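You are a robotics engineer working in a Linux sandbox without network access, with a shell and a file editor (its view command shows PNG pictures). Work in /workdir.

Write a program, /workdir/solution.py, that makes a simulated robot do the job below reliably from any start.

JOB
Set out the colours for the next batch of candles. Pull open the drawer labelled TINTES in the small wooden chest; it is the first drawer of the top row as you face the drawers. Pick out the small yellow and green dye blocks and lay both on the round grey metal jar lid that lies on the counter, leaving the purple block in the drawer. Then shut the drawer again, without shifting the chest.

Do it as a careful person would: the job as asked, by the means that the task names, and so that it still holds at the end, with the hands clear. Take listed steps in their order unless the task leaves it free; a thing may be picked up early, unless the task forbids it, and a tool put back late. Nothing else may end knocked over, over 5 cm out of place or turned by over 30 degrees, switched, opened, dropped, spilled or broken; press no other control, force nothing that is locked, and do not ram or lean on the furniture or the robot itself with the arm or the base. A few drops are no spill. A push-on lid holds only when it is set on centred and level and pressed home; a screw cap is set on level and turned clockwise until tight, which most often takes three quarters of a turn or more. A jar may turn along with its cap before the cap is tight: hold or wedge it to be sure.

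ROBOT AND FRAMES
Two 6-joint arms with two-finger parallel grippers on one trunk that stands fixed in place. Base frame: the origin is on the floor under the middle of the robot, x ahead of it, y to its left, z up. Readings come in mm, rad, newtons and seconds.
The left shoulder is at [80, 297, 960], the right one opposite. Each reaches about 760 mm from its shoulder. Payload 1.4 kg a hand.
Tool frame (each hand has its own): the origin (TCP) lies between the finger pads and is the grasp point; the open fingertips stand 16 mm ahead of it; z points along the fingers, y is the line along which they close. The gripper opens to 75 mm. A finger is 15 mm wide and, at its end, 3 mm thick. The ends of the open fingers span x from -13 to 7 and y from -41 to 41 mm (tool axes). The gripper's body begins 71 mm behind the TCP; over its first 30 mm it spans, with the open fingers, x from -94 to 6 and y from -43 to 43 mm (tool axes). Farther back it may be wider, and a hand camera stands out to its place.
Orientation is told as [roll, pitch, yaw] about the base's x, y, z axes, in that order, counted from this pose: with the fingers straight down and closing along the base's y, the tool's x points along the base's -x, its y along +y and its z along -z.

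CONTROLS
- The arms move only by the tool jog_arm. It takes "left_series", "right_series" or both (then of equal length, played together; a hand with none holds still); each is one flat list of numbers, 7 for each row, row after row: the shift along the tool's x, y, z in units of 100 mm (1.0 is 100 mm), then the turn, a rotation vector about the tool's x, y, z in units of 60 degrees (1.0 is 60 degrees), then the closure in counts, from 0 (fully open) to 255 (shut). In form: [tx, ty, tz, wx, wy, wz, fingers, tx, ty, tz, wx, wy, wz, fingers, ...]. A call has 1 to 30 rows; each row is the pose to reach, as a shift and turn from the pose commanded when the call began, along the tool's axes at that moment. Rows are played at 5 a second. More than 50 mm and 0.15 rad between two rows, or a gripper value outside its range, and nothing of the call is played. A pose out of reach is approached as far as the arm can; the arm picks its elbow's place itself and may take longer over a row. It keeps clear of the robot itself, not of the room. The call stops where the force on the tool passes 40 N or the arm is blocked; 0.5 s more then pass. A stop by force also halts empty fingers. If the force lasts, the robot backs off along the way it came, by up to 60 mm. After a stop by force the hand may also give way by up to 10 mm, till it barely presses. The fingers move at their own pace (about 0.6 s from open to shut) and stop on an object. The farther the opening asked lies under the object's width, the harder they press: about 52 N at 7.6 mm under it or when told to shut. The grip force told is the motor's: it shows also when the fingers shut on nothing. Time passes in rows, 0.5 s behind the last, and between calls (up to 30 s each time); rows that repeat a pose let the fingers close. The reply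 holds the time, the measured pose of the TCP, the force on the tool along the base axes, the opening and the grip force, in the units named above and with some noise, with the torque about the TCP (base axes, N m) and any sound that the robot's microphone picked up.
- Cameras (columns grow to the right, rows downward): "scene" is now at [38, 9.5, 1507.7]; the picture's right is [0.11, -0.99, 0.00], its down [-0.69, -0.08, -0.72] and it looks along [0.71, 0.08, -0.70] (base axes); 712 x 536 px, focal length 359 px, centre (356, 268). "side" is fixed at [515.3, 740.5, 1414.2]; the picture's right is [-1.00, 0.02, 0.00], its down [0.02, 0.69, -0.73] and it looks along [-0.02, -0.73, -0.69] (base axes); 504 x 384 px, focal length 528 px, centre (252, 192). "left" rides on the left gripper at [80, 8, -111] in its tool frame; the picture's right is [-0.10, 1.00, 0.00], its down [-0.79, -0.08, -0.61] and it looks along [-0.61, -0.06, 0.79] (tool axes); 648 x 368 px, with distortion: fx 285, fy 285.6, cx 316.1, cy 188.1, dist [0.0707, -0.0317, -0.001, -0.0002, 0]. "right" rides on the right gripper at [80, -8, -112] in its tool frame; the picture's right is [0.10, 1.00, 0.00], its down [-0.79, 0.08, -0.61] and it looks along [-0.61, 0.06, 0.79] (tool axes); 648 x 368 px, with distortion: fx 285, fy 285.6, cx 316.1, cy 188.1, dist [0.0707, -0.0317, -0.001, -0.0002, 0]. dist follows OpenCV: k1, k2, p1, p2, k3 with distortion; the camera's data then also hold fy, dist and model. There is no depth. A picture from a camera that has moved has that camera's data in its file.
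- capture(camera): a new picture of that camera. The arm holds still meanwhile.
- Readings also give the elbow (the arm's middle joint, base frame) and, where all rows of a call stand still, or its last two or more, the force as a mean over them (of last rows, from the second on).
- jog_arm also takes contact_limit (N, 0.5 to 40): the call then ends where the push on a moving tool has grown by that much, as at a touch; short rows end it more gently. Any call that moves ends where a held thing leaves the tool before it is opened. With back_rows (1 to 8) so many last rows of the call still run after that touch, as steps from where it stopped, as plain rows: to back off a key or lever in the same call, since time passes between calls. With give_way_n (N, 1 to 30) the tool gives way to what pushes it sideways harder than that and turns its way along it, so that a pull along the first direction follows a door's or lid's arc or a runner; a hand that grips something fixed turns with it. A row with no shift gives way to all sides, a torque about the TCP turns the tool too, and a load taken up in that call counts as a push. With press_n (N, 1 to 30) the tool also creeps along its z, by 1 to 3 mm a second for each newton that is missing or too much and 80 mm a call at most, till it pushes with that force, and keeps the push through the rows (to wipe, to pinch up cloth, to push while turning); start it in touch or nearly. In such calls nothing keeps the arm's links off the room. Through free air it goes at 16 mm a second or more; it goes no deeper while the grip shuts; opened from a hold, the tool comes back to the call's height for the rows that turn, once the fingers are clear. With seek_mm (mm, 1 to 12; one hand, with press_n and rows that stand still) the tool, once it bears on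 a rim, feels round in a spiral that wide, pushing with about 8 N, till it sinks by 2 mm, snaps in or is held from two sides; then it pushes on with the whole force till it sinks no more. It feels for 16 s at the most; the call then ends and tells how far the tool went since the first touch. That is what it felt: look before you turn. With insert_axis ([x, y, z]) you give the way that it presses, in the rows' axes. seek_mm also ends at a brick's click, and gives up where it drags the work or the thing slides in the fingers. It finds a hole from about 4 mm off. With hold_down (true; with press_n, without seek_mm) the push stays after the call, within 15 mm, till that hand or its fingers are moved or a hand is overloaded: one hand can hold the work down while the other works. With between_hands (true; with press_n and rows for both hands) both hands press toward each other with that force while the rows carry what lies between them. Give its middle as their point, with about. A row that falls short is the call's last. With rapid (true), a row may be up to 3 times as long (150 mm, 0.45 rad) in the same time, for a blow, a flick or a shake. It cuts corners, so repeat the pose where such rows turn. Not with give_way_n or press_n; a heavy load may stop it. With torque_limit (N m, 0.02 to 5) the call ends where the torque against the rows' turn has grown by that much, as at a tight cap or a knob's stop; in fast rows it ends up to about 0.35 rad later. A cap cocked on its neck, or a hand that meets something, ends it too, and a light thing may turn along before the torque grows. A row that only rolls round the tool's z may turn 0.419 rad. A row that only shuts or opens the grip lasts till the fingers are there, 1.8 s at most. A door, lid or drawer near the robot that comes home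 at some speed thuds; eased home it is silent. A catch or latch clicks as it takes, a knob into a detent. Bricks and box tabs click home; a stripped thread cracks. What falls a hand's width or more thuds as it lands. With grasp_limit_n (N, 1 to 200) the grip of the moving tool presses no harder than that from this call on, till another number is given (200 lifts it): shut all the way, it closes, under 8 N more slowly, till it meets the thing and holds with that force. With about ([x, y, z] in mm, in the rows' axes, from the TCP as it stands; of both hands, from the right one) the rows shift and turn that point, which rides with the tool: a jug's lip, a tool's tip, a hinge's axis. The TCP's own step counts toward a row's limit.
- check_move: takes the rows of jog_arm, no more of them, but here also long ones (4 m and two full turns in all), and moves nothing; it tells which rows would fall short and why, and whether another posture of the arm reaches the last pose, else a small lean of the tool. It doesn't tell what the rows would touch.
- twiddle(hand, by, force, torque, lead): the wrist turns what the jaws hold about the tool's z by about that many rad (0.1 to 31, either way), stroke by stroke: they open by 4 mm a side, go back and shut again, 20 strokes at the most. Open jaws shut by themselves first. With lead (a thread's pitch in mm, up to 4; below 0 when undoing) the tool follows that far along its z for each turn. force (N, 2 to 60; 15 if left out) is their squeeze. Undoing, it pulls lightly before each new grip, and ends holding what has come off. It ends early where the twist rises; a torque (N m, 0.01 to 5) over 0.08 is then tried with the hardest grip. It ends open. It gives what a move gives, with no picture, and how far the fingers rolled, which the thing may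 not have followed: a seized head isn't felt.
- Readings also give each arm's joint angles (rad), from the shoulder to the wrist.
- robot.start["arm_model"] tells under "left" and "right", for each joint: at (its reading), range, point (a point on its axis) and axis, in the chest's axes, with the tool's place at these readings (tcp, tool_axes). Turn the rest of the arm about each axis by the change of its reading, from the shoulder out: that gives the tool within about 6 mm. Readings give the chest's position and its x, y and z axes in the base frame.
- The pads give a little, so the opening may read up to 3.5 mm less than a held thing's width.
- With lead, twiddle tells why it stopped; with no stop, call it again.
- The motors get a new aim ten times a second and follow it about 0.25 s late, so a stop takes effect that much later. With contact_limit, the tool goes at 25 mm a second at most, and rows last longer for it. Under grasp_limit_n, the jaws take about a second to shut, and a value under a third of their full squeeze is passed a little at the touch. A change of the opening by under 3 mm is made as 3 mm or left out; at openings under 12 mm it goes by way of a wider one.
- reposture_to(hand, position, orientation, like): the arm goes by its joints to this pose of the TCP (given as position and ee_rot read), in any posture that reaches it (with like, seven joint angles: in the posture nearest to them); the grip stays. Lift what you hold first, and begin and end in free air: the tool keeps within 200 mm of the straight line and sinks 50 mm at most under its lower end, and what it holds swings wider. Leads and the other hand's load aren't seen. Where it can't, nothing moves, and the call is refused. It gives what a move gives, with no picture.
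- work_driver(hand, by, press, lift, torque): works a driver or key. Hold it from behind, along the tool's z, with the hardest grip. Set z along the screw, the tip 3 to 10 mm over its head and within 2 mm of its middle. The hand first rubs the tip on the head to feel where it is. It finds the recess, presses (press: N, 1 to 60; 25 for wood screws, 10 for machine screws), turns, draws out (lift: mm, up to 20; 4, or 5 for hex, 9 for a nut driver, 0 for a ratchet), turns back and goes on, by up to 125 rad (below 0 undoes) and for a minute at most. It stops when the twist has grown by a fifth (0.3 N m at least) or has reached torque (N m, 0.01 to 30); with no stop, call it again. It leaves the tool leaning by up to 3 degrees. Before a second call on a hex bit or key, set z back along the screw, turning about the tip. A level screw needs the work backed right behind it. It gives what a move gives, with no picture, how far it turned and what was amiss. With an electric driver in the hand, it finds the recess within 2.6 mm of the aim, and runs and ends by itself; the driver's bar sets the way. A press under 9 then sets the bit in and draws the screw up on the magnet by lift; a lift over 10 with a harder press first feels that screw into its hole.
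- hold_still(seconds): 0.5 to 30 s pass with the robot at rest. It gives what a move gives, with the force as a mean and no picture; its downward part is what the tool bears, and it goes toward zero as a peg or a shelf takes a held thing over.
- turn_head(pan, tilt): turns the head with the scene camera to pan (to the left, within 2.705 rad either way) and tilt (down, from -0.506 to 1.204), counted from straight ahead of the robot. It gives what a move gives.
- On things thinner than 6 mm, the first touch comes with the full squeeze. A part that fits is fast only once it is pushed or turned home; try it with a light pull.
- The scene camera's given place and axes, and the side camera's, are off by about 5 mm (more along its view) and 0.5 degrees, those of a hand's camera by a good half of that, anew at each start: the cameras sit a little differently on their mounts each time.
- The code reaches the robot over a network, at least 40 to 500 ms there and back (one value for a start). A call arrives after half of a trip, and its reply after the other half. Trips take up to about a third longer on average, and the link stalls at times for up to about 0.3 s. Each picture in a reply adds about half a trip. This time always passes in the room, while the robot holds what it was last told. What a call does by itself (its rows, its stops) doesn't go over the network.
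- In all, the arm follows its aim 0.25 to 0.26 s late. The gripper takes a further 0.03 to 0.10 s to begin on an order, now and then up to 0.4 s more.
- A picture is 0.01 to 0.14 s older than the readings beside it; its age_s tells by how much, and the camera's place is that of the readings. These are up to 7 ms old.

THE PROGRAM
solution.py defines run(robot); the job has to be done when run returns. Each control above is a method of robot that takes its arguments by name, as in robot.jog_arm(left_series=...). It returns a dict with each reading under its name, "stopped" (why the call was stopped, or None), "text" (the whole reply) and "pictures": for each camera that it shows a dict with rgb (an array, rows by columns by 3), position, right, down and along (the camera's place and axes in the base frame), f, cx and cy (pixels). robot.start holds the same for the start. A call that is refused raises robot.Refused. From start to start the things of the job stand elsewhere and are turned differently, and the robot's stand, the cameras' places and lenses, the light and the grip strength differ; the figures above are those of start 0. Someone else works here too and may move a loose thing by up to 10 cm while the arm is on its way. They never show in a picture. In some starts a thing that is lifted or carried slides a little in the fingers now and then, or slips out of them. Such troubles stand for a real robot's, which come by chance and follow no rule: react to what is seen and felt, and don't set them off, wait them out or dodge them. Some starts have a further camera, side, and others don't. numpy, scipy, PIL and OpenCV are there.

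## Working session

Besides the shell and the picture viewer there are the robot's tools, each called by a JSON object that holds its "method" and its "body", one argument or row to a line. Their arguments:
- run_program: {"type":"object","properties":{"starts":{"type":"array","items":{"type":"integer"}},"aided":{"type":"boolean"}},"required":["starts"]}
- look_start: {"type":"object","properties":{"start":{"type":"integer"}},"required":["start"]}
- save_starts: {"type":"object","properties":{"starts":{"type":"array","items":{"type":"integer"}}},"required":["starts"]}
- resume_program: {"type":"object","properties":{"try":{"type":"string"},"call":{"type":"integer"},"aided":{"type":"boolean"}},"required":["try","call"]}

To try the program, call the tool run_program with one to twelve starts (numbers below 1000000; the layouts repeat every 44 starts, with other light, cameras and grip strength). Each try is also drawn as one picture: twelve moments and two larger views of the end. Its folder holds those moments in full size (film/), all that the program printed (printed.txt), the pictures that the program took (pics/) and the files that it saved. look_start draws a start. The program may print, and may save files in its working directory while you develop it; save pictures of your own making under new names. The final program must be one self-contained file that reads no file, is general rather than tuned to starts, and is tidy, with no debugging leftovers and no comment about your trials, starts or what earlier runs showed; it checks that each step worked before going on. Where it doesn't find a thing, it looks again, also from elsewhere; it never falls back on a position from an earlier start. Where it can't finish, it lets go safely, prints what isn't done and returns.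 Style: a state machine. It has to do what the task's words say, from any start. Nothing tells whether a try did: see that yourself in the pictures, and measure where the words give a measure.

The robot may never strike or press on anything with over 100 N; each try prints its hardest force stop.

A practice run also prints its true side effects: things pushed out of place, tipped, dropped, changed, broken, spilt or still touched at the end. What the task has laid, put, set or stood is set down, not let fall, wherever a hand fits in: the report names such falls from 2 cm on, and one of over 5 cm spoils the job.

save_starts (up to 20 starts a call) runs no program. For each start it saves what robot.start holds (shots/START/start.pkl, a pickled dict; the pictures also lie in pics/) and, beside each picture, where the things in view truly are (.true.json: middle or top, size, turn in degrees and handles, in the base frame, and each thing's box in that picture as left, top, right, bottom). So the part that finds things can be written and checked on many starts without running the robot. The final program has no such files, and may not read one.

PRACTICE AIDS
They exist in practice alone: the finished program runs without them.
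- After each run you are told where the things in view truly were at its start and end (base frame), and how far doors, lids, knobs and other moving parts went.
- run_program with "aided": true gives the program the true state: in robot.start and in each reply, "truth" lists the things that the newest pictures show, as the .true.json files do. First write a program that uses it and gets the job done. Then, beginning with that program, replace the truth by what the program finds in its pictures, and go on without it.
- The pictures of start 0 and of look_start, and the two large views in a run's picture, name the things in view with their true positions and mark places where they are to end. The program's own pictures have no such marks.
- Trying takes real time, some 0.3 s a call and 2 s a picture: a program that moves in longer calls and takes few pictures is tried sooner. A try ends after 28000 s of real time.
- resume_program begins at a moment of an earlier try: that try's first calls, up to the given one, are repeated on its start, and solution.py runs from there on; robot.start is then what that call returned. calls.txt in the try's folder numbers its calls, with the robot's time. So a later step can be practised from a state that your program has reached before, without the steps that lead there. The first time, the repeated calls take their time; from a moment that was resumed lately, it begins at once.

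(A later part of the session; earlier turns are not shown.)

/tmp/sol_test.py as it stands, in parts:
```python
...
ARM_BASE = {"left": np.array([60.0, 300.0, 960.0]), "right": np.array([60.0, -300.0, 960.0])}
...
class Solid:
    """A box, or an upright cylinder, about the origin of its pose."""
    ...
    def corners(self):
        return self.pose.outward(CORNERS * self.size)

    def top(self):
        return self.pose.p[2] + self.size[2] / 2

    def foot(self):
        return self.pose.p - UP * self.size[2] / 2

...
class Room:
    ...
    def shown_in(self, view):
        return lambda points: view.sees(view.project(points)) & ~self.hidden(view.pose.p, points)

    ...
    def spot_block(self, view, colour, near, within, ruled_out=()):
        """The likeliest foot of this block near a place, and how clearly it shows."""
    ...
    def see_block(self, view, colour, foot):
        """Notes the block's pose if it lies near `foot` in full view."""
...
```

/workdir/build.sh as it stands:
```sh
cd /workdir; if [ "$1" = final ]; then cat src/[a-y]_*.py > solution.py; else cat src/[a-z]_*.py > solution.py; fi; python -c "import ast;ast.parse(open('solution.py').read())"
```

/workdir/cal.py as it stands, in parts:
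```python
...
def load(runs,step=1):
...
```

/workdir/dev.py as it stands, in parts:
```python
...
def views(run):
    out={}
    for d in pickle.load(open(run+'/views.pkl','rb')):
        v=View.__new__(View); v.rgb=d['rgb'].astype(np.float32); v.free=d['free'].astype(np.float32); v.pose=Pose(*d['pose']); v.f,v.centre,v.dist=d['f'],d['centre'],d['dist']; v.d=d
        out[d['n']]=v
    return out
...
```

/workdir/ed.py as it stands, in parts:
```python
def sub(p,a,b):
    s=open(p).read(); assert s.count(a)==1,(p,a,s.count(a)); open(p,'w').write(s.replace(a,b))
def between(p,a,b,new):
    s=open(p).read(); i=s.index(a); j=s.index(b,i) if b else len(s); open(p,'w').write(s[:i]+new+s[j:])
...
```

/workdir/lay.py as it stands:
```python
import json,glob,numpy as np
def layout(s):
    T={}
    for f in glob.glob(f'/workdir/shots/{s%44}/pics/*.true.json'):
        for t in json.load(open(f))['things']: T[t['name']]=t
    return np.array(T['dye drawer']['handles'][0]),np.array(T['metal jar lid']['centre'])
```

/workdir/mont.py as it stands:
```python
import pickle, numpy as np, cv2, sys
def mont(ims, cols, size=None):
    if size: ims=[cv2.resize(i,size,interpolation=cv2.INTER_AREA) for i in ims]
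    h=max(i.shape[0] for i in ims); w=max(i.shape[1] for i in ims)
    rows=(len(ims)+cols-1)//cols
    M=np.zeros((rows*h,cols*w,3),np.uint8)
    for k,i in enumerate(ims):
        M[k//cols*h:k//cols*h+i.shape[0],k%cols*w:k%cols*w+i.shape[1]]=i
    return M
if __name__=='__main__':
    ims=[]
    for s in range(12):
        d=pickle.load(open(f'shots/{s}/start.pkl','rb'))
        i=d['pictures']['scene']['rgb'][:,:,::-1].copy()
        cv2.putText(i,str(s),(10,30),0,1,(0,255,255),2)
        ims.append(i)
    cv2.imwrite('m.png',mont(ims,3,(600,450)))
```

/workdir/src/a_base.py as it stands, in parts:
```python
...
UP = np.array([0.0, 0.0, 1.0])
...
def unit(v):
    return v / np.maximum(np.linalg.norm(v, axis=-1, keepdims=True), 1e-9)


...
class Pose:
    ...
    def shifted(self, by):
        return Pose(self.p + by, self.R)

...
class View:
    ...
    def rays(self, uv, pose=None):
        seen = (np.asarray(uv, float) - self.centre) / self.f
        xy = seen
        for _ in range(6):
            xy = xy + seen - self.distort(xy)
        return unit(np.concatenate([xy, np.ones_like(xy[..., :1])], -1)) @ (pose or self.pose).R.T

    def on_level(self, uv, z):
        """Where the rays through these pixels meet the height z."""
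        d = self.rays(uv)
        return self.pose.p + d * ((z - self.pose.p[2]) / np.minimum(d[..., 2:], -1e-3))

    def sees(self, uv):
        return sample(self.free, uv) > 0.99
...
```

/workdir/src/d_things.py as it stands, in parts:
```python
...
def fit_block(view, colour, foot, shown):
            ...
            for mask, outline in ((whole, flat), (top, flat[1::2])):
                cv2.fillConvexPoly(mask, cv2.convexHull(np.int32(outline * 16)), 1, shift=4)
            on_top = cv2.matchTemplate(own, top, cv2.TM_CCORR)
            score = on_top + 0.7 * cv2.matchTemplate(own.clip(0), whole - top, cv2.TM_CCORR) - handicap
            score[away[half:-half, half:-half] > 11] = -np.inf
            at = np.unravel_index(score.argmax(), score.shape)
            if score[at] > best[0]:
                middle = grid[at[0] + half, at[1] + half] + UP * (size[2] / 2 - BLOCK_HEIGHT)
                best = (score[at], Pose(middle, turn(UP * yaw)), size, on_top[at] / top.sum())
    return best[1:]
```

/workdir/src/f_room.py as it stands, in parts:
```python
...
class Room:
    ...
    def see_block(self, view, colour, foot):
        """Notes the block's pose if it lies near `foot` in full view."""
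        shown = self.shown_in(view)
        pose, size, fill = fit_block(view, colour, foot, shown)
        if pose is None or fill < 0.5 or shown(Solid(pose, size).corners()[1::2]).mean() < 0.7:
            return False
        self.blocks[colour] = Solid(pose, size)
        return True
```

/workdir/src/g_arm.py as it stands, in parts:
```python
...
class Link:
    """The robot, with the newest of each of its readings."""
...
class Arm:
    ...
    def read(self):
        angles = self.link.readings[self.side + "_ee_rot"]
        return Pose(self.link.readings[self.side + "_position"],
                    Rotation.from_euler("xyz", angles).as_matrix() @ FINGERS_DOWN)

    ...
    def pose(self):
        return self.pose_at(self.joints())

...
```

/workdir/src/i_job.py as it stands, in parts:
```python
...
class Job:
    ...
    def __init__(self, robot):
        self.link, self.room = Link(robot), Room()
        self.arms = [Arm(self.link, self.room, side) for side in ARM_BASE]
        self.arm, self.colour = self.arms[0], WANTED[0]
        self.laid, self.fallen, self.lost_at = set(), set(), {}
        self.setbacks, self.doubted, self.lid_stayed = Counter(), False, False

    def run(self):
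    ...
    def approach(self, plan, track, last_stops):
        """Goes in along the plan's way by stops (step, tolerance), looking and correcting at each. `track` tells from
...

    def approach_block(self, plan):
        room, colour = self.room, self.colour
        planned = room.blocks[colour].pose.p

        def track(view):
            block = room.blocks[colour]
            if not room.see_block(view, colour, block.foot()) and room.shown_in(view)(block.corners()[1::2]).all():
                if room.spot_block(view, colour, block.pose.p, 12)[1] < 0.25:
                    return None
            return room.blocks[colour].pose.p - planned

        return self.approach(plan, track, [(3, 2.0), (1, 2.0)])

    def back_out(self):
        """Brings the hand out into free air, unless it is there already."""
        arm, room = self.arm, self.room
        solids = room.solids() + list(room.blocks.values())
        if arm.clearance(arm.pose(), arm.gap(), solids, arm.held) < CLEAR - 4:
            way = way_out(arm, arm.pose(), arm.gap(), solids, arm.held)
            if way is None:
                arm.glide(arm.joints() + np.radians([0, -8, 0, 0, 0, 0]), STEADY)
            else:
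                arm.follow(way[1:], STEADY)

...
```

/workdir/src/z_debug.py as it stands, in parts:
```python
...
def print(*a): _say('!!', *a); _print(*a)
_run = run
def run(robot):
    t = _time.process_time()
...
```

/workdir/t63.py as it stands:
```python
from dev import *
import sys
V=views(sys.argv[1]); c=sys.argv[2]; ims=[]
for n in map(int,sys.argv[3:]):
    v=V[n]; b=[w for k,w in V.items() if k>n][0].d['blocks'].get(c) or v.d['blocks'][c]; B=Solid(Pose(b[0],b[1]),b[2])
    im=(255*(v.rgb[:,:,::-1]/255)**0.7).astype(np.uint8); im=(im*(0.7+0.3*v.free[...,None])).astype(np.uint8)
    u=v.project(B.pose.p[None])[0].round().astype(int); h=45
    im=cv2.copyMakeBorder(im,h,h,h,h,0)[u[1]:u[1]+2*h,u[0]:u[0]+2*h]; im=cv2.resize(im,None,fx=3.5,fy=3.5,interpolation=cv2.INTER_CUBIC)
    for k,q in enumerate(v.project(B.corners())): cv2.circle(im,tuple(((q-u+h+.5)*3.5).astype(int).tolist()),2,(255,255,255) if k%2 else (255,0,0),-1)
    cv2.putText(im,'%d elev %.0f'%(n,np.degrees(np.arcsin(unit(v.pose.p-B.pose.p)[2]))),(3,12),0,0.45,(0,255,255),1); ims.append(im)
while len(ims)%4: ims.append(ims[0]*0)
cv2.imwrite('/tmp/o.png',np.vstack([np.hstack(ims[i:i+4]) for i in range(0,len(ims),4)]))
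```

```bash
cd /workdir && cat dev.py t53.py; ls runs/026_start1008; cat runs/026_start1008/*.json 2>/dev/null | head -50
```

```text
import glob,pickle,time
for _f in sorted(glob.glob('/workdir/src/[a-y]_*.py')): exec(compile(open(_f).read(),_f,'exec'))
from vis import caps
from mont import mont
np.set_printoptions(precision=2,suppress=True,linewidth=200)
def tool(st,h): return Pose(st[h+'_position'],Rotation.from_euler('xyz',st[h+'_ee_rot']).as_matrix()@FINGERS_DOWN)
def truth(run):
    T={}
    for tag,r in pickle.load(open(run+'/log.pkl','rb')):
        for t in r.get('truth',[]): T.setdefault(t['name'],t)
    return T
def true_chest(run):
    k=np.array(truth(run)['dye drawer']['handles'][0]); return Pose(k-KNOB,np.eye(3))
def draw(view,m=None,sc=1,txt=''):
    im=(255*(view.rgb[:,:,::-1]/255)**0.7).astype(np.uint8).copy()
    im=(im*(0.6+0.4*view.free[...,None])).astype(np.uint8)
    im=cv2.resize(im,None,fx=sc,fy=sc,interpolation=cv2.INTER_CUBIC)
    if m is not None:
        for u,ok,s in zip(m.line.uv,m.found,m.line.sign):
            if abs(u).max()<2000: cv2.circle(im,tuple(((u+.5)*sc-.5).round().astype(int).tolist()),1,((0,255,0) if s else (255,200,0)) if ok else (0,0,255),-1)
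    cv2.putText(im,txt,(5,im.shape[0]-8),0,0.5,(0,255,255),1)
    return im
def shower(v,ch,op):
    lo,hi,_,_=chest_parts(op); o=ch.inward(v.pose.p)
    def shown(P):
        Q=ch.inward(P).reshape(-1,3)-o
        return v.sees(v.project(P))&(cast(o,unit(Q),lo,hi)[0]>np.linalg.norm(Q,axis=1)-0.5).reshape(P.shape[:-1])
    return shown
def views(run):
    out={}
    for d in pickle.load(open(run+'/views.pkl','rb')):
        v=View.__new__(View); v.rgb=d['rgb'].astype(np.float32); v.free=d['free'].astype(np.float32); v.pose=Pose(*d['pose']); v.f,v.centre,v.dist=d['f'],d['centre'],d['dist']; v.d=d
        out[d['n']]=v
    return out
def room_of(v):
    r=Room(); d=v.d; r.chest=d['chest'] and Pose(*d['chest']); r.opening=d['opening']; r.lid=d['lid']; r.blocks={c:Solid(Pose(p,R),s) for c,(p,R,s) in d['blocks'].items()}; return r
def overlay(v,sc=1,txt='',lid=True):
    im=draw(v,None,sc,txt or str(v.d['n'])); e=v.d['extra']; r=room_of(v)
    P=lambda u: tuple(((np.clip(u,-3000,3000)+.5)*sc-.5).round().astype(int).tolist())
    for u,ok,s in zip(e['uv'],e['found'],e['sign']):
        cv2.circle(im,P(u),1,((0,255,0) if s else (255,200,0)) if ok else (0,0,255),-1)
    if lid and r.lid is not None:
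        for u in v.project(r.lid+LID_RADIUS*circle(40)): cv2.circle(im,P(u),1,(255,0,255),-1)
    for b in r.blocks.values():
        for u in v.project(b.corners()[1::2]): cv2.circle(im,P(u),1,(255,255,255),-1)
    return im
def plot(series,w=700,h=220,txt=''):
    im=np.full((h,w,3),255,np.uint8); allv=np.concatenate(series); lo,hi=allv.min(),allv.max()+1e-9
    Y=lambda v:(h-10-(v-lo)/(hi-lo)*(h-20))
    for g in np.arange(np.ceil(lo),hi,1.0): cv2.line(im,(0,int(Y(g))),(w,int(Y(g))),(220,220,220),1)
    for s,c in zip(series,((0,0,255),(255,0,0),(0,160,0))):
        p=np.c_[10+np.arange(len(s))*(w-20)/(len(s)-1),Y(s)].astype(np.int32); cv2.polylines(im,[p],False,c,1,cv2.LINE_AA)
        for u in p: cv2.circle(im,tuple(u.tolist()),2,c,-1)
    cv2.putText(im,txt,(5,12),0,0.45,(0,0,0),1); return im
from dev import *
from lay import layout
import sys
class Rb: start=pickle.load(open('shots/0/start.pkl','rb'))
def setup(s,op=97):
    k,l=layout(s); room=Room(); room.chest=Pose(k-KNOB,np.eye(3)); room.opening=op; room.lid=l+UP*6; room.bare=np.full(room.counter.shape[:2],100,np.float32)
    link=Link(Rb); return room,[Arm(link,room,side) for side in ARM_BASE]
def put(room,c,x,y,yaw): room.blocks[c]=Solid(room.drawer()@Pose([x,y,4],turn(UP*np.radians(yaw))),FLAT)
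def ang(T):
    y, r, p = Rotation.from_matrix(T.R @ FINGERS_DOWN).as_euler('ZXY', degrees=True); return '(%.0f %.0f %.0f)' % (y, p, r)
def show(room,p,c):
    b=room.blocks[c]; S=room.solids_over(b.foot())+[o for o in room.blocks.values() if o is not b]
    return '%s c%.1f %s g%.0f free %.1f'%(p.arm.side[0],p.cost,ang(p.way[0]),p.gap,p.arm.clearance(p.way[0],p.gap,S))
if __name__=='__main__':
  for s in map(int,sys.argv[1:]):
    room,arms=setup(s); print('layout',s,room.chest.p)
    for x,y in [(100,33),(100,0),(106,-20),(106,30),(110,0),(110,30),(110,-30),(114,0),(114,25),(118,0),(118,-25)]:
        room.blocks={}; put(room,'purple',64.4,-24,39) if (x,y)!=(50,-33) else 0; put(room,'yellow',x,y,8); t=time.time()
        p=plan_pick(arms,room,'yellow'); t1=time.time()-t
        if p: print((x,y),'pick',show(room,p,'yellow'),'%.1fs'%t1)
        else:
            p,st=plan_drag(arms,room,'yellow') or (None,None); print((x,y),'DRAG',st,p and show(room,p,'yellow'),'%.1fs'%(time.time()-t-t1))
calls.txt
events.txt
film
film.png
pics
printed.txt
solution.py
views.pkl
```

```bash
cd /workdir && cat > t64.py <<'EOF'
from dev import *
import re,sys
rows=[]
for run in sorted(glob.glob('runs/02[0156]_*')):
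    try: ev=open(run+'/events.txt').read().split('\n')
    except: continue
    L={d['n']:d for d in pickle.load(open(run+'/views.pkl','rb'))}
    state=None; last=None; first=None
    for l in ev:
        m=re.match(r'== (\w+) (\w+)',l)
        if m: state,col=m.groups(); first=None
        m=re.match(r'   look (\d+)',l)
        if m: last=int(m.group(1))
        m=re.match(r'     fit_block (\w+) \[(.*)\] yaw (\S+) h (\d+) fill (\S+)',l)
        if m and state in('pick_block',) and last in L:
            d=L[last]; p=np.array(m.group(2).split(),float)
            b=d['blocks'].get(col)
            if b is None: continue
            if first is None: first=b[0]
            s=unit(p-d['pose'][0]); r=unit(s*[1,1,0]); 
            rows.append((np.degrees(np.arcsin(-s[2])),(p-first)@r,(p-first)@np.cross(UP,r),p[2]<750,float(m.group(5)),int(m.group(4)),run))
    del L
pickle.dump(rows,open('/tmp/rows.pkl','wb'))
A=np.array([r[:6] for r in rows],float)
for low in (0,1):
  for a,b in ((0,15),(15,20),(20,25),(25,30),(30,35),(35,40),(40,50),(50,60),(60,90)):
    k=(A[:,0]>=a)&(A[:,0]<b)&(A[:,3]==low)
    if k.any(): print('counter' if low else 'drawer',a,b,k.sum(),'range mean %.1f sd %.1f max %.1f | side sd %.1f max %.1f'%(A[k,1].mean(),A[k,1].std(),abs(A[k,1]).max(),A[k,2].std(),abs(A[k,2]).max()),'edge',(A[k,5]>10).sum())
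EOF
python3 t64.py
```

```text
drawer 35 40 5 range mean -0.0 sd 0.3 max 0.5 | side sd 0.1 max 0.1 edge 0
drawer 40 50 27 range mean -0.4 sd 0.5 max 1.3 | side sd 0.5 max 1.6 edge 0
drawer 50 60 13 range mean -0.4 sd 0.2 max 0.5 | side sd 0.4 max 1.0 edge 0
drawer 60 90 9 range mean -0.1 sd 0.4 max 0.6 | side sd 0.3 max 0.6 edge 0
counter 0 15 104 range mean 13.4 sd 4.8 max 24.0 | side sd 0.8 max 2.3 edge 102
counter 15 20 25 range mean 0.9 sd 2.9 max 5.3 | side sd 1.1 max 2.3 edge 8
counter 20 25 3 range mean 2.7 sd 5.8 max 10.7 | side sd 0.8 max 1.0 edge 0
counter 25 30 36 range mean 6.9 sd 2.6 max 9.3 | side sd 1.9 max 10.9 edge 1
counter 30 35 8 range mean -0.6 sd 0.8 max 1.5 | side sd 0.9 max 2.2 edge 0
counter 35 40 1 range mean -1.7 sd 0.0 max 1.7 | side sd 0.0 max 1.1 edge 0
counter 40 50 4 range mean -0.4 sd 0.6 max 1.1 | side sd 4.7 max 11.4 edge 1
counter 50 60 3 range mean -0.7 sd 0.6 max 1.5 | side sd 0.6 max 1.0 edge 0
counter 60 90 10 range mean 0.0 sd 0.4 max 0.6 | side sd 1.0 max 2.0 edge 0
```

```bash
cd /workdir && cat > e1.py <<'EOF'
from ed import *
sub(D,'on_top[at] / top.sum())','on_top[at] / max(top.sum(), 1))')
sub(A,'''    def on_level(self, uv, z):
        """Where the rays through these pixels meet the height z."""
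        d = self.rays(uv)
        return self.pose.p + d * ((z - self.pose.p[2]) / np.minimum(d[..., 2:], -1e-3))

''','')
sub(F,'''        self.blocks[colour] = Solid(pose, size)
        return True
''','''        self.blocks[colour] = Solid(pose, size)
        return True

    def follow_block(self, view, colour):
        """Corrects a known block's place, only sideways if the view grazes it; tells whether it may still be there."""
        known = self.blocks[colour]
        if not self.see_block(view, colour, known.foot()):
            in_view = self.shown_in(view)(known.corners()[1::2]).all()
            return not in_view or self.spot_block(view, colour, known.pose.p, 12)[1] > 0.25
        sight = unit(known.pose.p - view.pose.p)
        if sight[2] > -0.55:
            side = unit(np.cross(UP, sight))
            shift = side * (side @ (self.blocks[colour].pose.p - known.pose.p))
            self.blocks[colour] = Solid(known.pose.shifted(shift), known.size)
        return True
''')
between(J,'''    def approach_block(self, plan):''','''    def back_out(self):''','''    def approach_block(self, plan):
        """Approaches the block, following it in the pictures unless it was found anew where they had lost it."""
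        room, colour = self.room, self.colour
        planned = room.blocks[colour].pose.p
        stayed = self.broken_off is not None and np.linalg.norm(planned - self.broken_off) < 4

        def track(view):
            return room.blocks[colour].pose.p - planned if stayed or room.follow_block(view, colour) else None

        goal = self.approach(plan, track, [(3, 2.0), (1, 2.0)])
        self.broken_off = planned if goal is None else None
        return goal

''')
sub(J,'''        self.setbacks, self.doubted, self.lid_stayed = Counter(), False, False
''','''        self.setbacks, self.doubted, self.lid_stayed, self.broken_off = Counter(), False, False, None
''')
EOF
cat ed.py; python3 e1.py; grep -n "on_level" src/*.py t*.py | head; sed -n '/def approach_block/,/def back_out/p' src/i_job.py; sh build.sh; python3 -c "import solution"
```

```text
def sub(p,a,b):
    s=open(p).read(); assert s.count(a)==1,(p,a,s.count(a)); open(p,'w').write(s.replace(a,b))
def between(p,a,b,new):
    s=open(p).read(); i=s.index(a); j=s.index(b,i) if b else len(s); open(p,'w').write(s[:i]+new+s[j:])
A,B,C,D,E,F,G,H,J,Z=['src/'+n+'.py' for n in 'a_base b_chest c_hand d_things e_chain f_room g_arm h_plan i_job z_debug'.split()]
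    def approach_block(self, plan):
        """Approaches the block, following it in the pictures unless it was found anew where they had lost it."""
        room, colour = self.room, self.colour
        planned = room.blocks[colour].pose.p
        stayed = self.broken_off is not None and np.linalg.norm(planned - self.broken_off) < 4

        def track(view):
            return room.blocks[colour].pose.p - planned if stayed or room.follow_block(view, colour) else None

        goal = self.approach(plan, track, [(3, 2.0), (1, 2.0)])
        self.broken_off = planned if goal is None else None
        return goal

    def back_out(self):
```

{"method": "run_program", "body": {
  "starts": [1008,1,27]
}}

```text
start 1008: the program ran to its end; ended at 215 s after 116 calls; force stops 0; side effects: none; picture: runs/027_start1008/film.png
truly, at the start (base frame, mm): dye drawer middle [569.0, -73.0, 830.0], slid to 0.0 (shut 0.0, open 100.0); metal jar lid middle [623.0, 91.0, 726.0], turned -148.0 degrees; wick drawer middle [569.0, -180.0, 830.0], slid to 0.0 (shut 0.0, open 100.0); tag drawer middle [569.0, -287.0, 830.0], slid to 0.0 (shut 0.0, open 100.0); clip drawer middle [569.0, -73.0, 753.0], slid to 0.0 (shut 0.0, open 100.0); small drawer chest middle [590.0, -180.0, 801.0], turned -90.0 degrees; cork drawer middle [569.0, -180.0, 753.0], slid to 0.0 (shut 0.0, open 100.0); sundries drawer middle [569.0, -287.0, 753.0], slid to 0.0 (shut 0.0, open 100.0); flat brush middle [654.0, 329.0, 757.0], turned -170.0 degrees
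truly, at the end (base frame, mm): dye drawer middle [568.0, -73.0, 830.0], slid to 1.0 (shut 0.0, open 100.0); wax dye block middle [618.0, 79.0, 736.0], turned -161.0 degrees; metal jar lid middle [623.0, 91.0, 726.0], turned -148.0 degrees; wax dye block middle [615.0, 106.0, 736.0], turned -30.0 degrees; tag drawer middle [569.0, -287.0, 830.0], slid to 0.0 (shut 0.0, open 100.0); black hot plate dial middle [591.0, 525.0, 786.0], turned to 0.0 degrees (shut 0.0, open 180.0); sundries drawer middle [569.0, -287.0, 753.0], slid to 0.0 (shut 0.0, open 100.0); wick drawer middle [569.0, -180.0, 830.0], slid to 0.0 (shut 0.0, open 100.0); flat brush middle [654.0, 329.0, 757.0], turned -170.0 degrees; rounded board middle [480.0, 665.0, 736.0], turned -93.0 degrees; small drawer chest middle [590.0, -180.0, 801.0], turned -90.0 degrees
truly, parts that move: dye drawer slides from 0 (shut) to 100 (open) mm: 0 at the start, 0 to 98 on the way, 1 at the end; wick drawer slides from 0 (shut) to 100 (open) mm: 0 at the start, 0 to 0 on the way, 0 at the end; tag drawer slides from 0 (shut) to 100 (open) mm: 0 at the start, 0 to 0 on the way, 0 at the end; clip drawer slides from 0 (shut) to 100 (open) mm: 0 at the start, 0 to 0 on the way, 0 at the end; cork drawer slides from 0 (shut) to 100 (open) mm: 0 at the start, 0 to 0 on the way, 0 at the end; sundries drawer slides from 0 (shut) to 100 (open) mm: 0 at the start, 0 to 0 on the way, 0 at the end; black hot plate dial turns from 0 (shut) to 180 (open) degrees: 0 at the start, 0 to 0 on the way, 0 at the end
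Done: the yellow and the green block lie on the lid, and the drawer is shut.
FT OD FB PB LB FB FB PB LB FB FB SD CJ | calls 116 pics 37 cpu 26

start 1: the program ran to its end; ended at 380 s after 192 calls; force stops 0; side effects: none; picture: runs/027_start1/film.png
truly, at the start (base frame, mm): dye drawer middle [649.0, -24.0, 830.0], slid to 0.0 (shut 0.0, open 100.0); metal jar lid middle [556.0, 206.0, 726.0], turned -112.0 degrees; tag drawer middle [649.0, -238.0, 830.0], slid to 0.0 (shut 0.0, open 100.0)
truly, at the end (base frame, mm): dye drawer middle [649.0, -24.0, 830.0], slid to 0.5 (shut 0.0, open 100.0); wax dye block middle [549.0, 192.0, 736.0], turned 170.0 degrees; metal jar lid middle [557.0, 206.0, 726.0], turned -112.0 degrees; black hot plate dial middle [641.0, 525.0, 786.0], turned to 0.0 degrees (shut 0.0, open 180.0); tag drawer middle [649.0, -238.0, 830.0], slid to 0.0 (shut 0.0, open 100.0)
truly, parts that move: dye drawer slides from 0 (shut) to 100 (open) mm: 0 at the start, 0 to 97.5 on the way, 0.5 at the end; tag drawer slides from 0 (shut) to 100 (open) mm: 0 at the start, 0 to 0 on the way, 0 at the end; black hot plate dial turns from 0 (shut) to 180 (open) degrees: 0 at the start, 0 to 0 on the way, 0 at the end; clip drawer slides from 0 (shut) to 100 (open) mm: 0 at the start, 0 to 0 on the way, 0 at the end; wick drawer slides from 0 (shut) to 100 (open) mm: 0 at the start, 0 to 0 on the way, 0 at the end; cork drawer slides from 0 (shut) to 100 (open) mm: 0 at the start, 0 to 0 on the way, 0 at the end; sundries drawer slides from 0 (shut) to 100 (open) mm: 0 at the start, 0 to 0 on the way, 0 at the end
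Done: the yellow and the green block lie on the lid, and the drawer is shut.
FT OD FB PB LB FB PB LB FB FB PB LB FB PB LB FB FB SD CJ | calls 192 pics 54 cpu 34

start 27: the program ran to its end; ended at 374 s after 195 calls; force stops 0; side effects: none; picture: runs/027_start27/film.png
truly, at the start (base frame, mm): dye drawer middle [642.0, -73.0, 830.0], slid to 0.0 (shut 0.0, open 100.0); metal jar lid middle [692.0, 197.0, 726.0], turned -168.0 degrees; tag drawer middle [642.0, -287.0, 830.0], slid to 0.0 (shut 0.0, open 100.0); sundries drawer middle [642.0, -287.0, 753.0], slid to 0.0 (shut 0.0, open 100.0)
truly, at the end (base frame, mm): dye drawer middle [642.0, -73.0, 830.0], slid to -0.0 (shut 0.0, open 100.0); wax dye block middle [706.0, 189.0, 736.0], turned 150.0 degrees; metal jar lid middle [692.0, 197.0, 726.0], turned -168.0 degrees; wax dye block middle [681.0, 205.0, 736.0], turned -99.0 degrees; black hot plate dial middle [591.0, 525.0, 786.0], turned to 0.0 degrees (shut 0.0, open 180.0); tag drawer middle [642.0, -287.0, 830.0], slid to 0.0 (shut 0.0, open 100.0); flat brush middle [654.0, 330.0, 757.0], turned -170.0 degrees; rounded board middle [480.0, 665.0, 736.0], turned -93.0 degrees
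truly, parts that move: dye drawer slides from 0 (shut) to 100 (open) mm: 0 at the start, 0 to 96.6 on the way, -0 at the end; tag drawer slides from 0 (shut) to 100 (open) mm: 0 at the start, 0 to 0 on the way, 0 at the end; sundries drawer slides from 0 (shut) to 100 (open) mm: 0 at the start, 0 to 0 on the way, 0 at the end; black hot plate dial turns from 0 (shut) to 180 (open) degrees: 0 at the start, 0 to 0 on the way, 0 at the end; wick drawer slides from 0 (shut) to 100 (open) mm: 0 at the start, 0 to 0 on the way, 0 at the end; cork drawer slides from 0 (shut) to 100 (open) mm: 0 at the start, 0 to 0 on the way, 0 at the end; clip drawer slides from 0 (shut) to 100 (open) mm: 0 at the start, 0 to 0 on the way, 0 at the end
Done: the yellow and the green block lie on the lid, and the drawer is shut.
FT OD FB PB LB FB PB LB FB FB PB LB FB PB FB PB LB FB FB SD CJ | calls 195 pics 53 cpu 39
```

```bash
cd /workdir && cat mk_test.py | head -80; cat build.sh; sed -n 76,95p runs/026_start1008/calls.txt | cut -c1-160; grep -v "^      \(call\|rows\)" runs/027_start27/events.txt | awk '/== pick_block/{c++} c>=4' | head -60
```

```text
import sys
s=open('src/h_plan.py').read(); s=s[s.index('def plan_drag'):]
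s=s.replace('def plan_drag(arms, room, colour)','def plan_shove(arms, room, colour, stroke)').replace('np.concatenate([length * circle(16) for length in (12, 22, 32)])','np.outer([1, .85, .7, .5], stroke)')
s=s.replace('useful = (free.min(0) > min(free[0, 0], 11) - 0.5) & (airy[-1] > airy[0] + 4)','useful = np.ones(4, bool); airy = np.array([[90., 60, 30, 0]])')
s+='''
_pick, _drag, _TODO = plan_pick, plan_drag, {"green": 2, "yellow": 2}
_TARGET = %s
def plan_pick(arms, room, colour):
    if _TODO[colour] and room.in_drawer(room.blocks[colour].pose.p) and np.linalg.norm(room.drawer().inward(room.blocks[colour].pose.p)[:2] - _TARGET[colour]) > 4: return None
    _TODO[colour] = 0
    _print("block", colour, room.drawer().inward(room.blocks[colour].pose.p))
    return _pick(arms, room, colour)
def plan_drag(arms, room, colour):
    if not _TODO[colour]: return _drag(arms, room, colour)
    _TODO[colour] -= 1
    stroke = (room.drawer().outward(np.r_[_TARGET[colour], 4]) - room.blocks[colour].pose.p) * [1, 1, 0]
    r = plan_shove(arms, room, colour, stroke); _print("shove", room.drawer().inward(room.blocks[colour].pose.p), r[1]); return r
'''%sys.argv[1]
open('src/z_test.py','w').write('\n\n'+s)
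cd /workdir; if [ "$1" = final ]; then cat src/[a-y]_*.py > solution.py; else cat src/[a-z]_*.py > solution.py; fi; python -c "import ast;ast.parse(open('solution.py').read())"
76 138.3 s capture
77 140.6 s jog_arm
78 143.0 s jog_arm
79 147.1 s jog_arm
80 151.5 s jog_arm
81 153.2 s jog_arm
82 154.6 s jog_arm
83 158.7 s jog_arm
84 162.7 s jog_arm
85 163.7 s turn_head
86 163.8 s capture
87 167.7 s turn_head
88 167.8 s capture
89 176.9 s jog_arm
90 177.0 s capture
91 180.2 s jog_arm
92 185.2 s jog_arm
93 185.3 s capture
94 187.7 s jog_arm
95 188.5 s jog_arm
== pick_block yellow call 131 t 249.9
  plan_pick left c1.9 [478.5 114.3 736.4] (-27 -45 0) g28 n11
    grip (np.float64(28.0),) -> 27.9
   look 134 l [-110.3  285.6   67.4] (-27 -45 -0) n 303 0.96 ride 63/76 corr [ 0.4 -0.6  0.7] 0.2 deg op 94.2 
     fit_block yellow [489.6 120.9 724. ] yaw 12 h 8 fill 0.40
     spot yellow [489.1 118.9 720. ] 0.02
== find_block yellow call 134 t 257.2
   look 136 l [-87.2 284.7  86.4] (-1 -15 -30) n 191 0.86 ride 80/90 corr [-1.3 -2.5 -1.1] 0.3 deg op 94.1 
     spot yellow [459.1 118.9 720. ] 0.08
   scene True 505 0.97 [568.8 -64.1 828. ] op 94.1
     lid True [693.4 205.1 732. ] 0.65 1.00
     spot yellow [479.6 198.9 720. ] 0.71
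   look 141 l [-95.8 310.9  86.2] (0 -0 -30) n 198 0.96 ride 105/110 corr [ 0.6  2.6 -0.3] 0.3 deg op 94.1 
     spot yellow [479.6 198.9 720. ] 0.72
     fit_block yellow [480.6 199.4 724. ] yaw 60 h 8 fill 0.82
     spot green [390.6 109.4 720. ] 0.00
     spot purple [390.6 109.4 720. ] 0.00
== pick_block yellow call 141 t 277.9
  plan_pick left c1.8 [476.9 193.  736.4] (60 -45 0) g28 n11
    grip (np.float64(28.000000000000004),) -> 27.9
   look 145 l [-111.4  362.7   67.3] (60 -45 -0) n 0 0.00 ride 0/0 corr [0. 0. 0.] 0.0 deg op 94.1 UNSURE
     fit_block yellow [478.6 198.4 724. ] yaw 57 h 8 fill 0.68
    follow miss [-0.6  0.3 -0.1] calls 1
   look 147 l [-113.3  364.7   31.4] (60 -45 -0) n 0 0.00 ride 0/0 corr [0. 0. 0.] 0.0 deg op 94.1 UNSURE
     fit_block yellow [478.6 199.5 724. ] yaw 57 h 8 fill 0.61
    follow miss [1.2 0.2 0.4] calls 1
    settle miss [ 0.6  0.4 -0.3] calls 2
   look 151 l [-112.7  365.1   21.1] (60 -45 -0) n 0 0.00 ride 0/0 corr [0. 0. 0.] 0.0 deg op 94.1 UNSURE
     fit_block yellow [480.1 200.9 724. ] yaw 57 h 8 fill 0.60
    follow miss [ 2.  -1.7  1.7] calls 1
    grip (0, 30) -> 13.0
    follow miss [0.9 0.3 0.4] calls 1
== lay_block yellow call 154 t 301.7
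  plan_laying left c1.4 [698.6 199.7 750.6] (-30 -45 10) g23 n11
   look 157 l [108.  367.8  81.2] (-30 -45 10) n 39 0.97 ride 0/0 corr [-1.8 -4.  -0.7] 0.6 deg op 94.1 
     lid True [693.5 204.4 731.4] 0.67 1.00
    follow miss [-0.1  1.   2.9] calls 1
    settle miss [-0.1 -0.9 -0.1] calls 3
   look 162 l [109.6 370.4  44.9] (-30 -45 10) n 30 1.00 ride 0/0 corr [-0.2 -0.1 -0. ] 0.1 deg op 94.1 
     lid True [693.9 204.  731.1] 0.75 0.98
    follow miss [ 3.2 -0.1  6.6] calls 1
    settle miss [ 1.1 -1.1  2.8] calls 1
    grip (np.float64(23.000002146117733),) -> 22.9
    follow miss [-0.2  0.7 -2.7] calls 1
== find_block green call 166 t 322.9
   look 167 l [ 98.5 374.1  75.2] (-30 -45 10) n 36 0.97 ride 0/0 corr [0.  1.3 0. ] 0.3 deg op 94.1 
     lid True [692.4 204.8 731.8] 0.71 0.91
     spot green [677.4 215.3 731.8] 0.91
     fit_block green [680.4 213.8 735.8] yaw 78 h 8 fill 0.89
== find_block yellow call 167 t 322.9
   look 168 l [ 98.4 374.1  75.3] (-30 -45 10) n 36 0.97 ride 0/0 corr [-0.1  0.   0.2] 0.1 deg op 94.1 
     lid True [692.3 204.9 731.9] 0.70 0.93
     spot yellow [699.8 200.4 731.9] 0.87
     fit_block yellow [706.3 196.9 735.9] yaw 66 h 8 fill 0.86
== shut_drawer yellow call 168 t 322.9
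  plan_knob right c0.2 [467.7 -63.4 833.7] (-0 -45 0) g40 n11
    grip (40.0,) -> 40.0
   look 174 r [-144.   109.7  157.3] (0 -45 1) n 366 0.97 ride 73/86 corr [0.5 2.6 0.1] 0.9 deg op 93.8 
    follow miss [-0.6 -0.4  0.2] calls 1
   look 176 r [-127.8  108.5  126.9] (-0 -45 -0) n 313 0.97 ride 51/62 corr [-0.9  1.7  0. ] 0.2 deg op 93.8 
```

```bash
cd /workdir && cat > e2.py <<'EOF'
from ed import *
sub(Z,'''_run = run
''','''_link0 = Link.__init__
def _link(self, robot):
    _link0(self, robot)
    if 'left' not in self.readings.get('pictures', {}) or 'right' not in self.readings['pictures']:
        pics = {}
        for side in ARM_BASE:
            r = robot.capture(camera=side); pics.update(r['pictures']); self.readings.update(r)
        self.readings['pictures'] = pics
Link.__init__ = _link
_run = run
''')
EOF
python3 e2.py; sh build.sh
```

```text
(no output)
```

{"method": "resume_program", "body": {
  "try": "026_start1008",
  "call": 85
}}

```text
start 1008: the program ran to its end; ended at 319 s after 81 calls; force stops 0; side effects: dye chip yellow tipped; picture: runs/028_start1008/film.png
truly, at the start (base frame, mm): dye drawer middle [569.0, -73.0, 830.0], slid to 0.0 (shut 0.0, open 100.0); metal jar lid middle [623.0, 91.0, 726.0], turned -148.0 degrees; wick drawer middle [569.0, -180.0, 830.0], slid to 0.0 (shut 0.0, open 100.0); tag drawer middle [569.0, -287.0, 830.0], slid to 0.0 (shut 0.0, open 100.0); clip drawer middle [569.0, -73.0, 753.0], slid to 0.0 (shut 0.0, open 100.0); small drawer chest middle [590.0, -180.0, 801.0], turned -90.0 degrees; cork drawer middle [569.0, -180.0, 753.0], slid to 0.0 (shut 0.0, open 100.0); sundries drawer middle [569.0, -287.0, 753.0], slid to 0.0 (shut 0.0, open 100.0); flat brush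 middle [654.0, 329.0, 757.0], turned -170.0 degrees
truly, at the end (base frame, mm): dye drawer middle [569.0, -73.0, 830.0], slid to 0.2 (shut 0.0, open 100.0); wax dye block middle [617.0, 78.0, 736.0], turned -88.0 degrees; metal jar lid middle [623.0, 91.0, 726.0], turned -148.0 degrees; wax dye block middle [622.0, 109.0, 736.0], turned -30.0 degrees; tag drawer middle [569.0, -288.0, 830.0], slid to 0.0 (shut 0.0, open 100.0); black hot plate dial middle [591.0, 525.0, 786.0], turned to 0.0 degrees (shut 0.0, open 180.0); sundries drawer middle [569.0, -288.0, 753.0], slid to 0.0 (shut 0.0, open 100.0); flat brush middle [654.0, 329.0, 757.0], turned -170.0 degrees; wick drawer middle [569.0, -180.0, 830.0], slid to 0.0 (shut 0.0, open 100.0); rounded board middle [480.0, 665.0, 736.0], turned -93.0 degrees
truly, parts that move: dye drawer slides from 0 (shut) to 100 (open) mm: 0 at the start, 0 to 95.8 on the way, 0.2 at the end; wick drawer slides from 0 (shut) to 100 (open) mm: 0 at the start, 0 to 0 on the way, 0 at the end; tag drawer slides from 0 (shut) to 100 (open) mm: 0 at the start, 0 to 0 on the way, 0 at the end; clip drawer slides from 0 (shut) to 100 (open) mm: 0 at the start, 0 to 0 on the way, 0 at the end; cork drawer slides from 0 (shut) to 100 (open) mm: 0 at the start, 0 to 0 on the way, 0 at the end; sundries drawer slides from 0 (shut) to 100 (open) mm: 0 at the start, 0 to 0 on the way, 0 at the end; black hot plate dial turns from 0 (shut) to 180 (open) degrees: 0 at the start, 0 to 0 on the way, 0 at the end
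Done: the yellow and the green block lie on the lid, and the drawer is shut.
FT FB FB PB LB FB FB SD CJ | calls 79 pics 27 cpu 26
```

```bash
cd /workdir && grep -v "^      \(call\|rows\)" runs/028_start1008/events.txt | head -75; python3 t63.py runs/028_start1008 yellow $(grep -v "^      \(call\|rows\)" runs/028_start1008/events.txt | grep -B3 "fit_block yellow" | grep look | awk '{print $2}' | uniq | tr '\n' ' ')
```

```text
== find_things green call 0 t 163.7
   scene True 481 0.90 [491.1 -66.7 828. ] op 94.3
     lid True [616.3  96.3 732. ] 0.59 1.00
   look 3 l [-210.1  552.3  280.8] (1 -1 -0) n 117 0.91 ride 29/30 corr [-7.5 -2.  -1.7] 4.0 deg op 94.8 
   look 4 r [-218.  -264.2  279.6] (0 -1 0) n 293 0.92 ride 130/134 corr [-1.8 15.2 -2.8] 4.6 deg op 95.0 
== find_block green call 4 t 165.0
   look 7 r [-133.4   57.2  236.3] (119 30 -0) n 118 0.98 ride 53/59 corr [ 9.3 -5.8  0.6] 0.9 deg op 95.4 
     spot green [ 416.6 -109.4  810. ] 0.00
   look 9 r [-55.4  99.5 255. ] (120 30 -15) n 159 0.95 ride 66/77 corr [-2.5  1.9 -0.4] 0.5 deg op 95.5 
     spot green [ 416.6 -109.4  810. ] 0.00
   scene True 485 0.91 [491.1 -66.7 828. ] op 94.6
     lid True [616.3  96.1 732. ] 0.59 1.00
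     spot green [613.3 114.1 732. ] 0.86
   look 15 l [ 41.6 288.4 125.4] (-40 -29 -14) n 149 0.97 ride 31/31 corr [4.  7.5 3.1] 0.9 deg op 95.5 
     lid True [617.5  97.  731.7] 0.79 0.97
     spot green [613.  116.5 731.7] 0.99
     fit_block green [615.5 115.5 735.7] yaw 63 h 8 fill 0.84
== find_block yellow call 15 t 200.5
   look 18 l [-94.4 144.6 242.8] (-120 15 15) n 107 0.92 ride 78/82 corr [-5.1 -1.6 -1.5] 0.6 deg op 95.7 
     spot yellow [458.5 -34.5 810. ] 0.10
   scene True 482 0.90 [491.1 -66.7 828. ] op 94.6
     lid True [616.4  96.1 732. ] 0.59 1.00
     spot yellow [564.4 120.1 720. ] 0.58
   look 24 l [ 26.9 285.3 128. ] (-20 -16 -30) n 210 0.97 ride 28/28 corr [3.3 4.1 2.2] 0.7 deg op 95.7 
     lid True [617.3  97.4 732.2] 0.77 0.98
     spot yellow [564.4 122.1 720. ] 0.77
     fit_block yellow [563.4 122.6 727. ] yaw 126 h 14 fill 0.85
     spot green [612.8 116.9 732.2] 1.00
     fit_block green [614.3 116.4 736.2] yaw 54 h 8 fill 0.71
     spot purple [563.3  43.4 732.2] 0.00
== pick_block yellow call 24 t 228.1
  plan_pick left c3.1 [553.8 117.3 737. ] (26 -50 4) g30 n11
    grip (np.float64(29.890724955397005),) -> 30.2
   look 27 l [ 20.6 280.8  56.7] (26 -50 4) n 52 0.98 ride 0/0 corr [ 0.1  0.4 -0.3] 0.2 deg op 95.7 
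     fit_block yellow [567.4 124.1 727. ] yaw 132 h 14 fill 0.92
    follow miss [-0.3  0.1  2.2] calls 1
    settle miss [-0.  -0.7  0.6] calls 2
   look 31 l [ 37.2 284.6  31.8] (26 -50 4) n 50 1.00 ride 0/0 corr [-0.5 -2.5  1.3] 0.4 deg op 95.7 
     fit_block yellow [573.  127.4 727. ] yaw 90 h 14 fill 1.00
    settle miss [-1.5 -0.6  0.1] calls 3
   look 35 l [ 36.7 289.1  29.9] (26 -50 4) n 45 0.98 ride 0/0 corr [ 0.6  1.5 -0.1] 0.2 deg op 95.7 
     fit_block yellow [573.4 127.2 727. ] yaw 84 h 14 fill 1.00
    follow miss [ 1.2 -0.6  3.6] calls 1
    settle miss [-0.2  0.4  0.2] calls 2
   look 39 l [ 41.3 288.9  21.4] (26 -50 4) n 43 0.98 ride 0/0 corr [-0.7 -1.7 -0.1] 0.2 deg op 95.7 
     fit_block yellow [572.9 128.  727. ] yaw 144 h 14 fill 0.98
    settle miss [ 0.3 -0.5  0.1] calls 1
   look 41 l [ 41.7 290.8  20.6] (26 -50 4) n 42 0.98 ride 0/0 corr [-0.4  0.3 -0.7] 0.1 deg op 95.7 
     fit_block yellow [573.  127.4 727. ] yaw 144 h 14 fill 1.00
    follow miss [ 0.7 -0.4  2.1] calls 1
    grip (0, 30) -> 13.2
    follow miss [ 0.2  0.9 -2.3] calls 1
== lay_block yellow call 44 t 255.4
  plan_laying left c2.5 [607.6  90.7 752.4] (90 20 -10) g23 n11
   look 47 l [ 97.6 265.1  83.3] (90 20 -10) n 0 0.00 ride 0/0 corr [0. 0. 0.] 0.0 deg op 95.7 UNSURE
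     lid True [619.8  95.5 734.6] 0.59 0.95
    follow miss [-2.1 -1.6  0.2] calls 1
    settle miss [1.1 0.5 2.6] calls 3
   look 52 l [101.8 263.5  52.4] (90 20 -10) n 0 0.00 ride 0/0 corr [0. 0. 0.] 0.0 deg op 95.7 UNSURE
     lid True [619.7  95.2 734.8] 0.59 0.90
    follow miss [-0.7 -1.7  2.6] calls 1
    grip (np.float64(23.01245736933693),) -> 23.0
    follow miss [-1.  -0.3 -2. ] calls 1
== find_block green call 55 t 276.5
   look 56 l [ 98.  261.2  79.4] (90 20 -10) n 0 0.00 ride 0/0 corr [0. 0. 0.] 0.0 deg op 95.7 UNSURE
     lid True [619.4  92.4 736. ] 0.60 0.95
     spot green [617.9 110.4 736. ] 1.00
     fit_block green [618.4 110.4 740. ] yaw 63 h 8 fill 0.79
== find_block yellow call 56 t 276.5
   look 57 l [ 98.  261.2  79.4] (90 20 -10) n 0 0.00 ride 0/0 corr [0. 0. 0.] 0.0 deg op 95.7 UNSURE
     lid True [619.3  92.3 736. ] 0.60 0.95
     spot yellow [613.3  80.3 736. ] 1.00
     fit_block yellow [613.3  80.3 740. ] yaw 0 h 8 fill 0.76
== shut_drawer yellow call 57 t 276.5
  plan_knob left c0.2 [388.4 -66.5 833.7] (-0 -45 0) g40 n11
```

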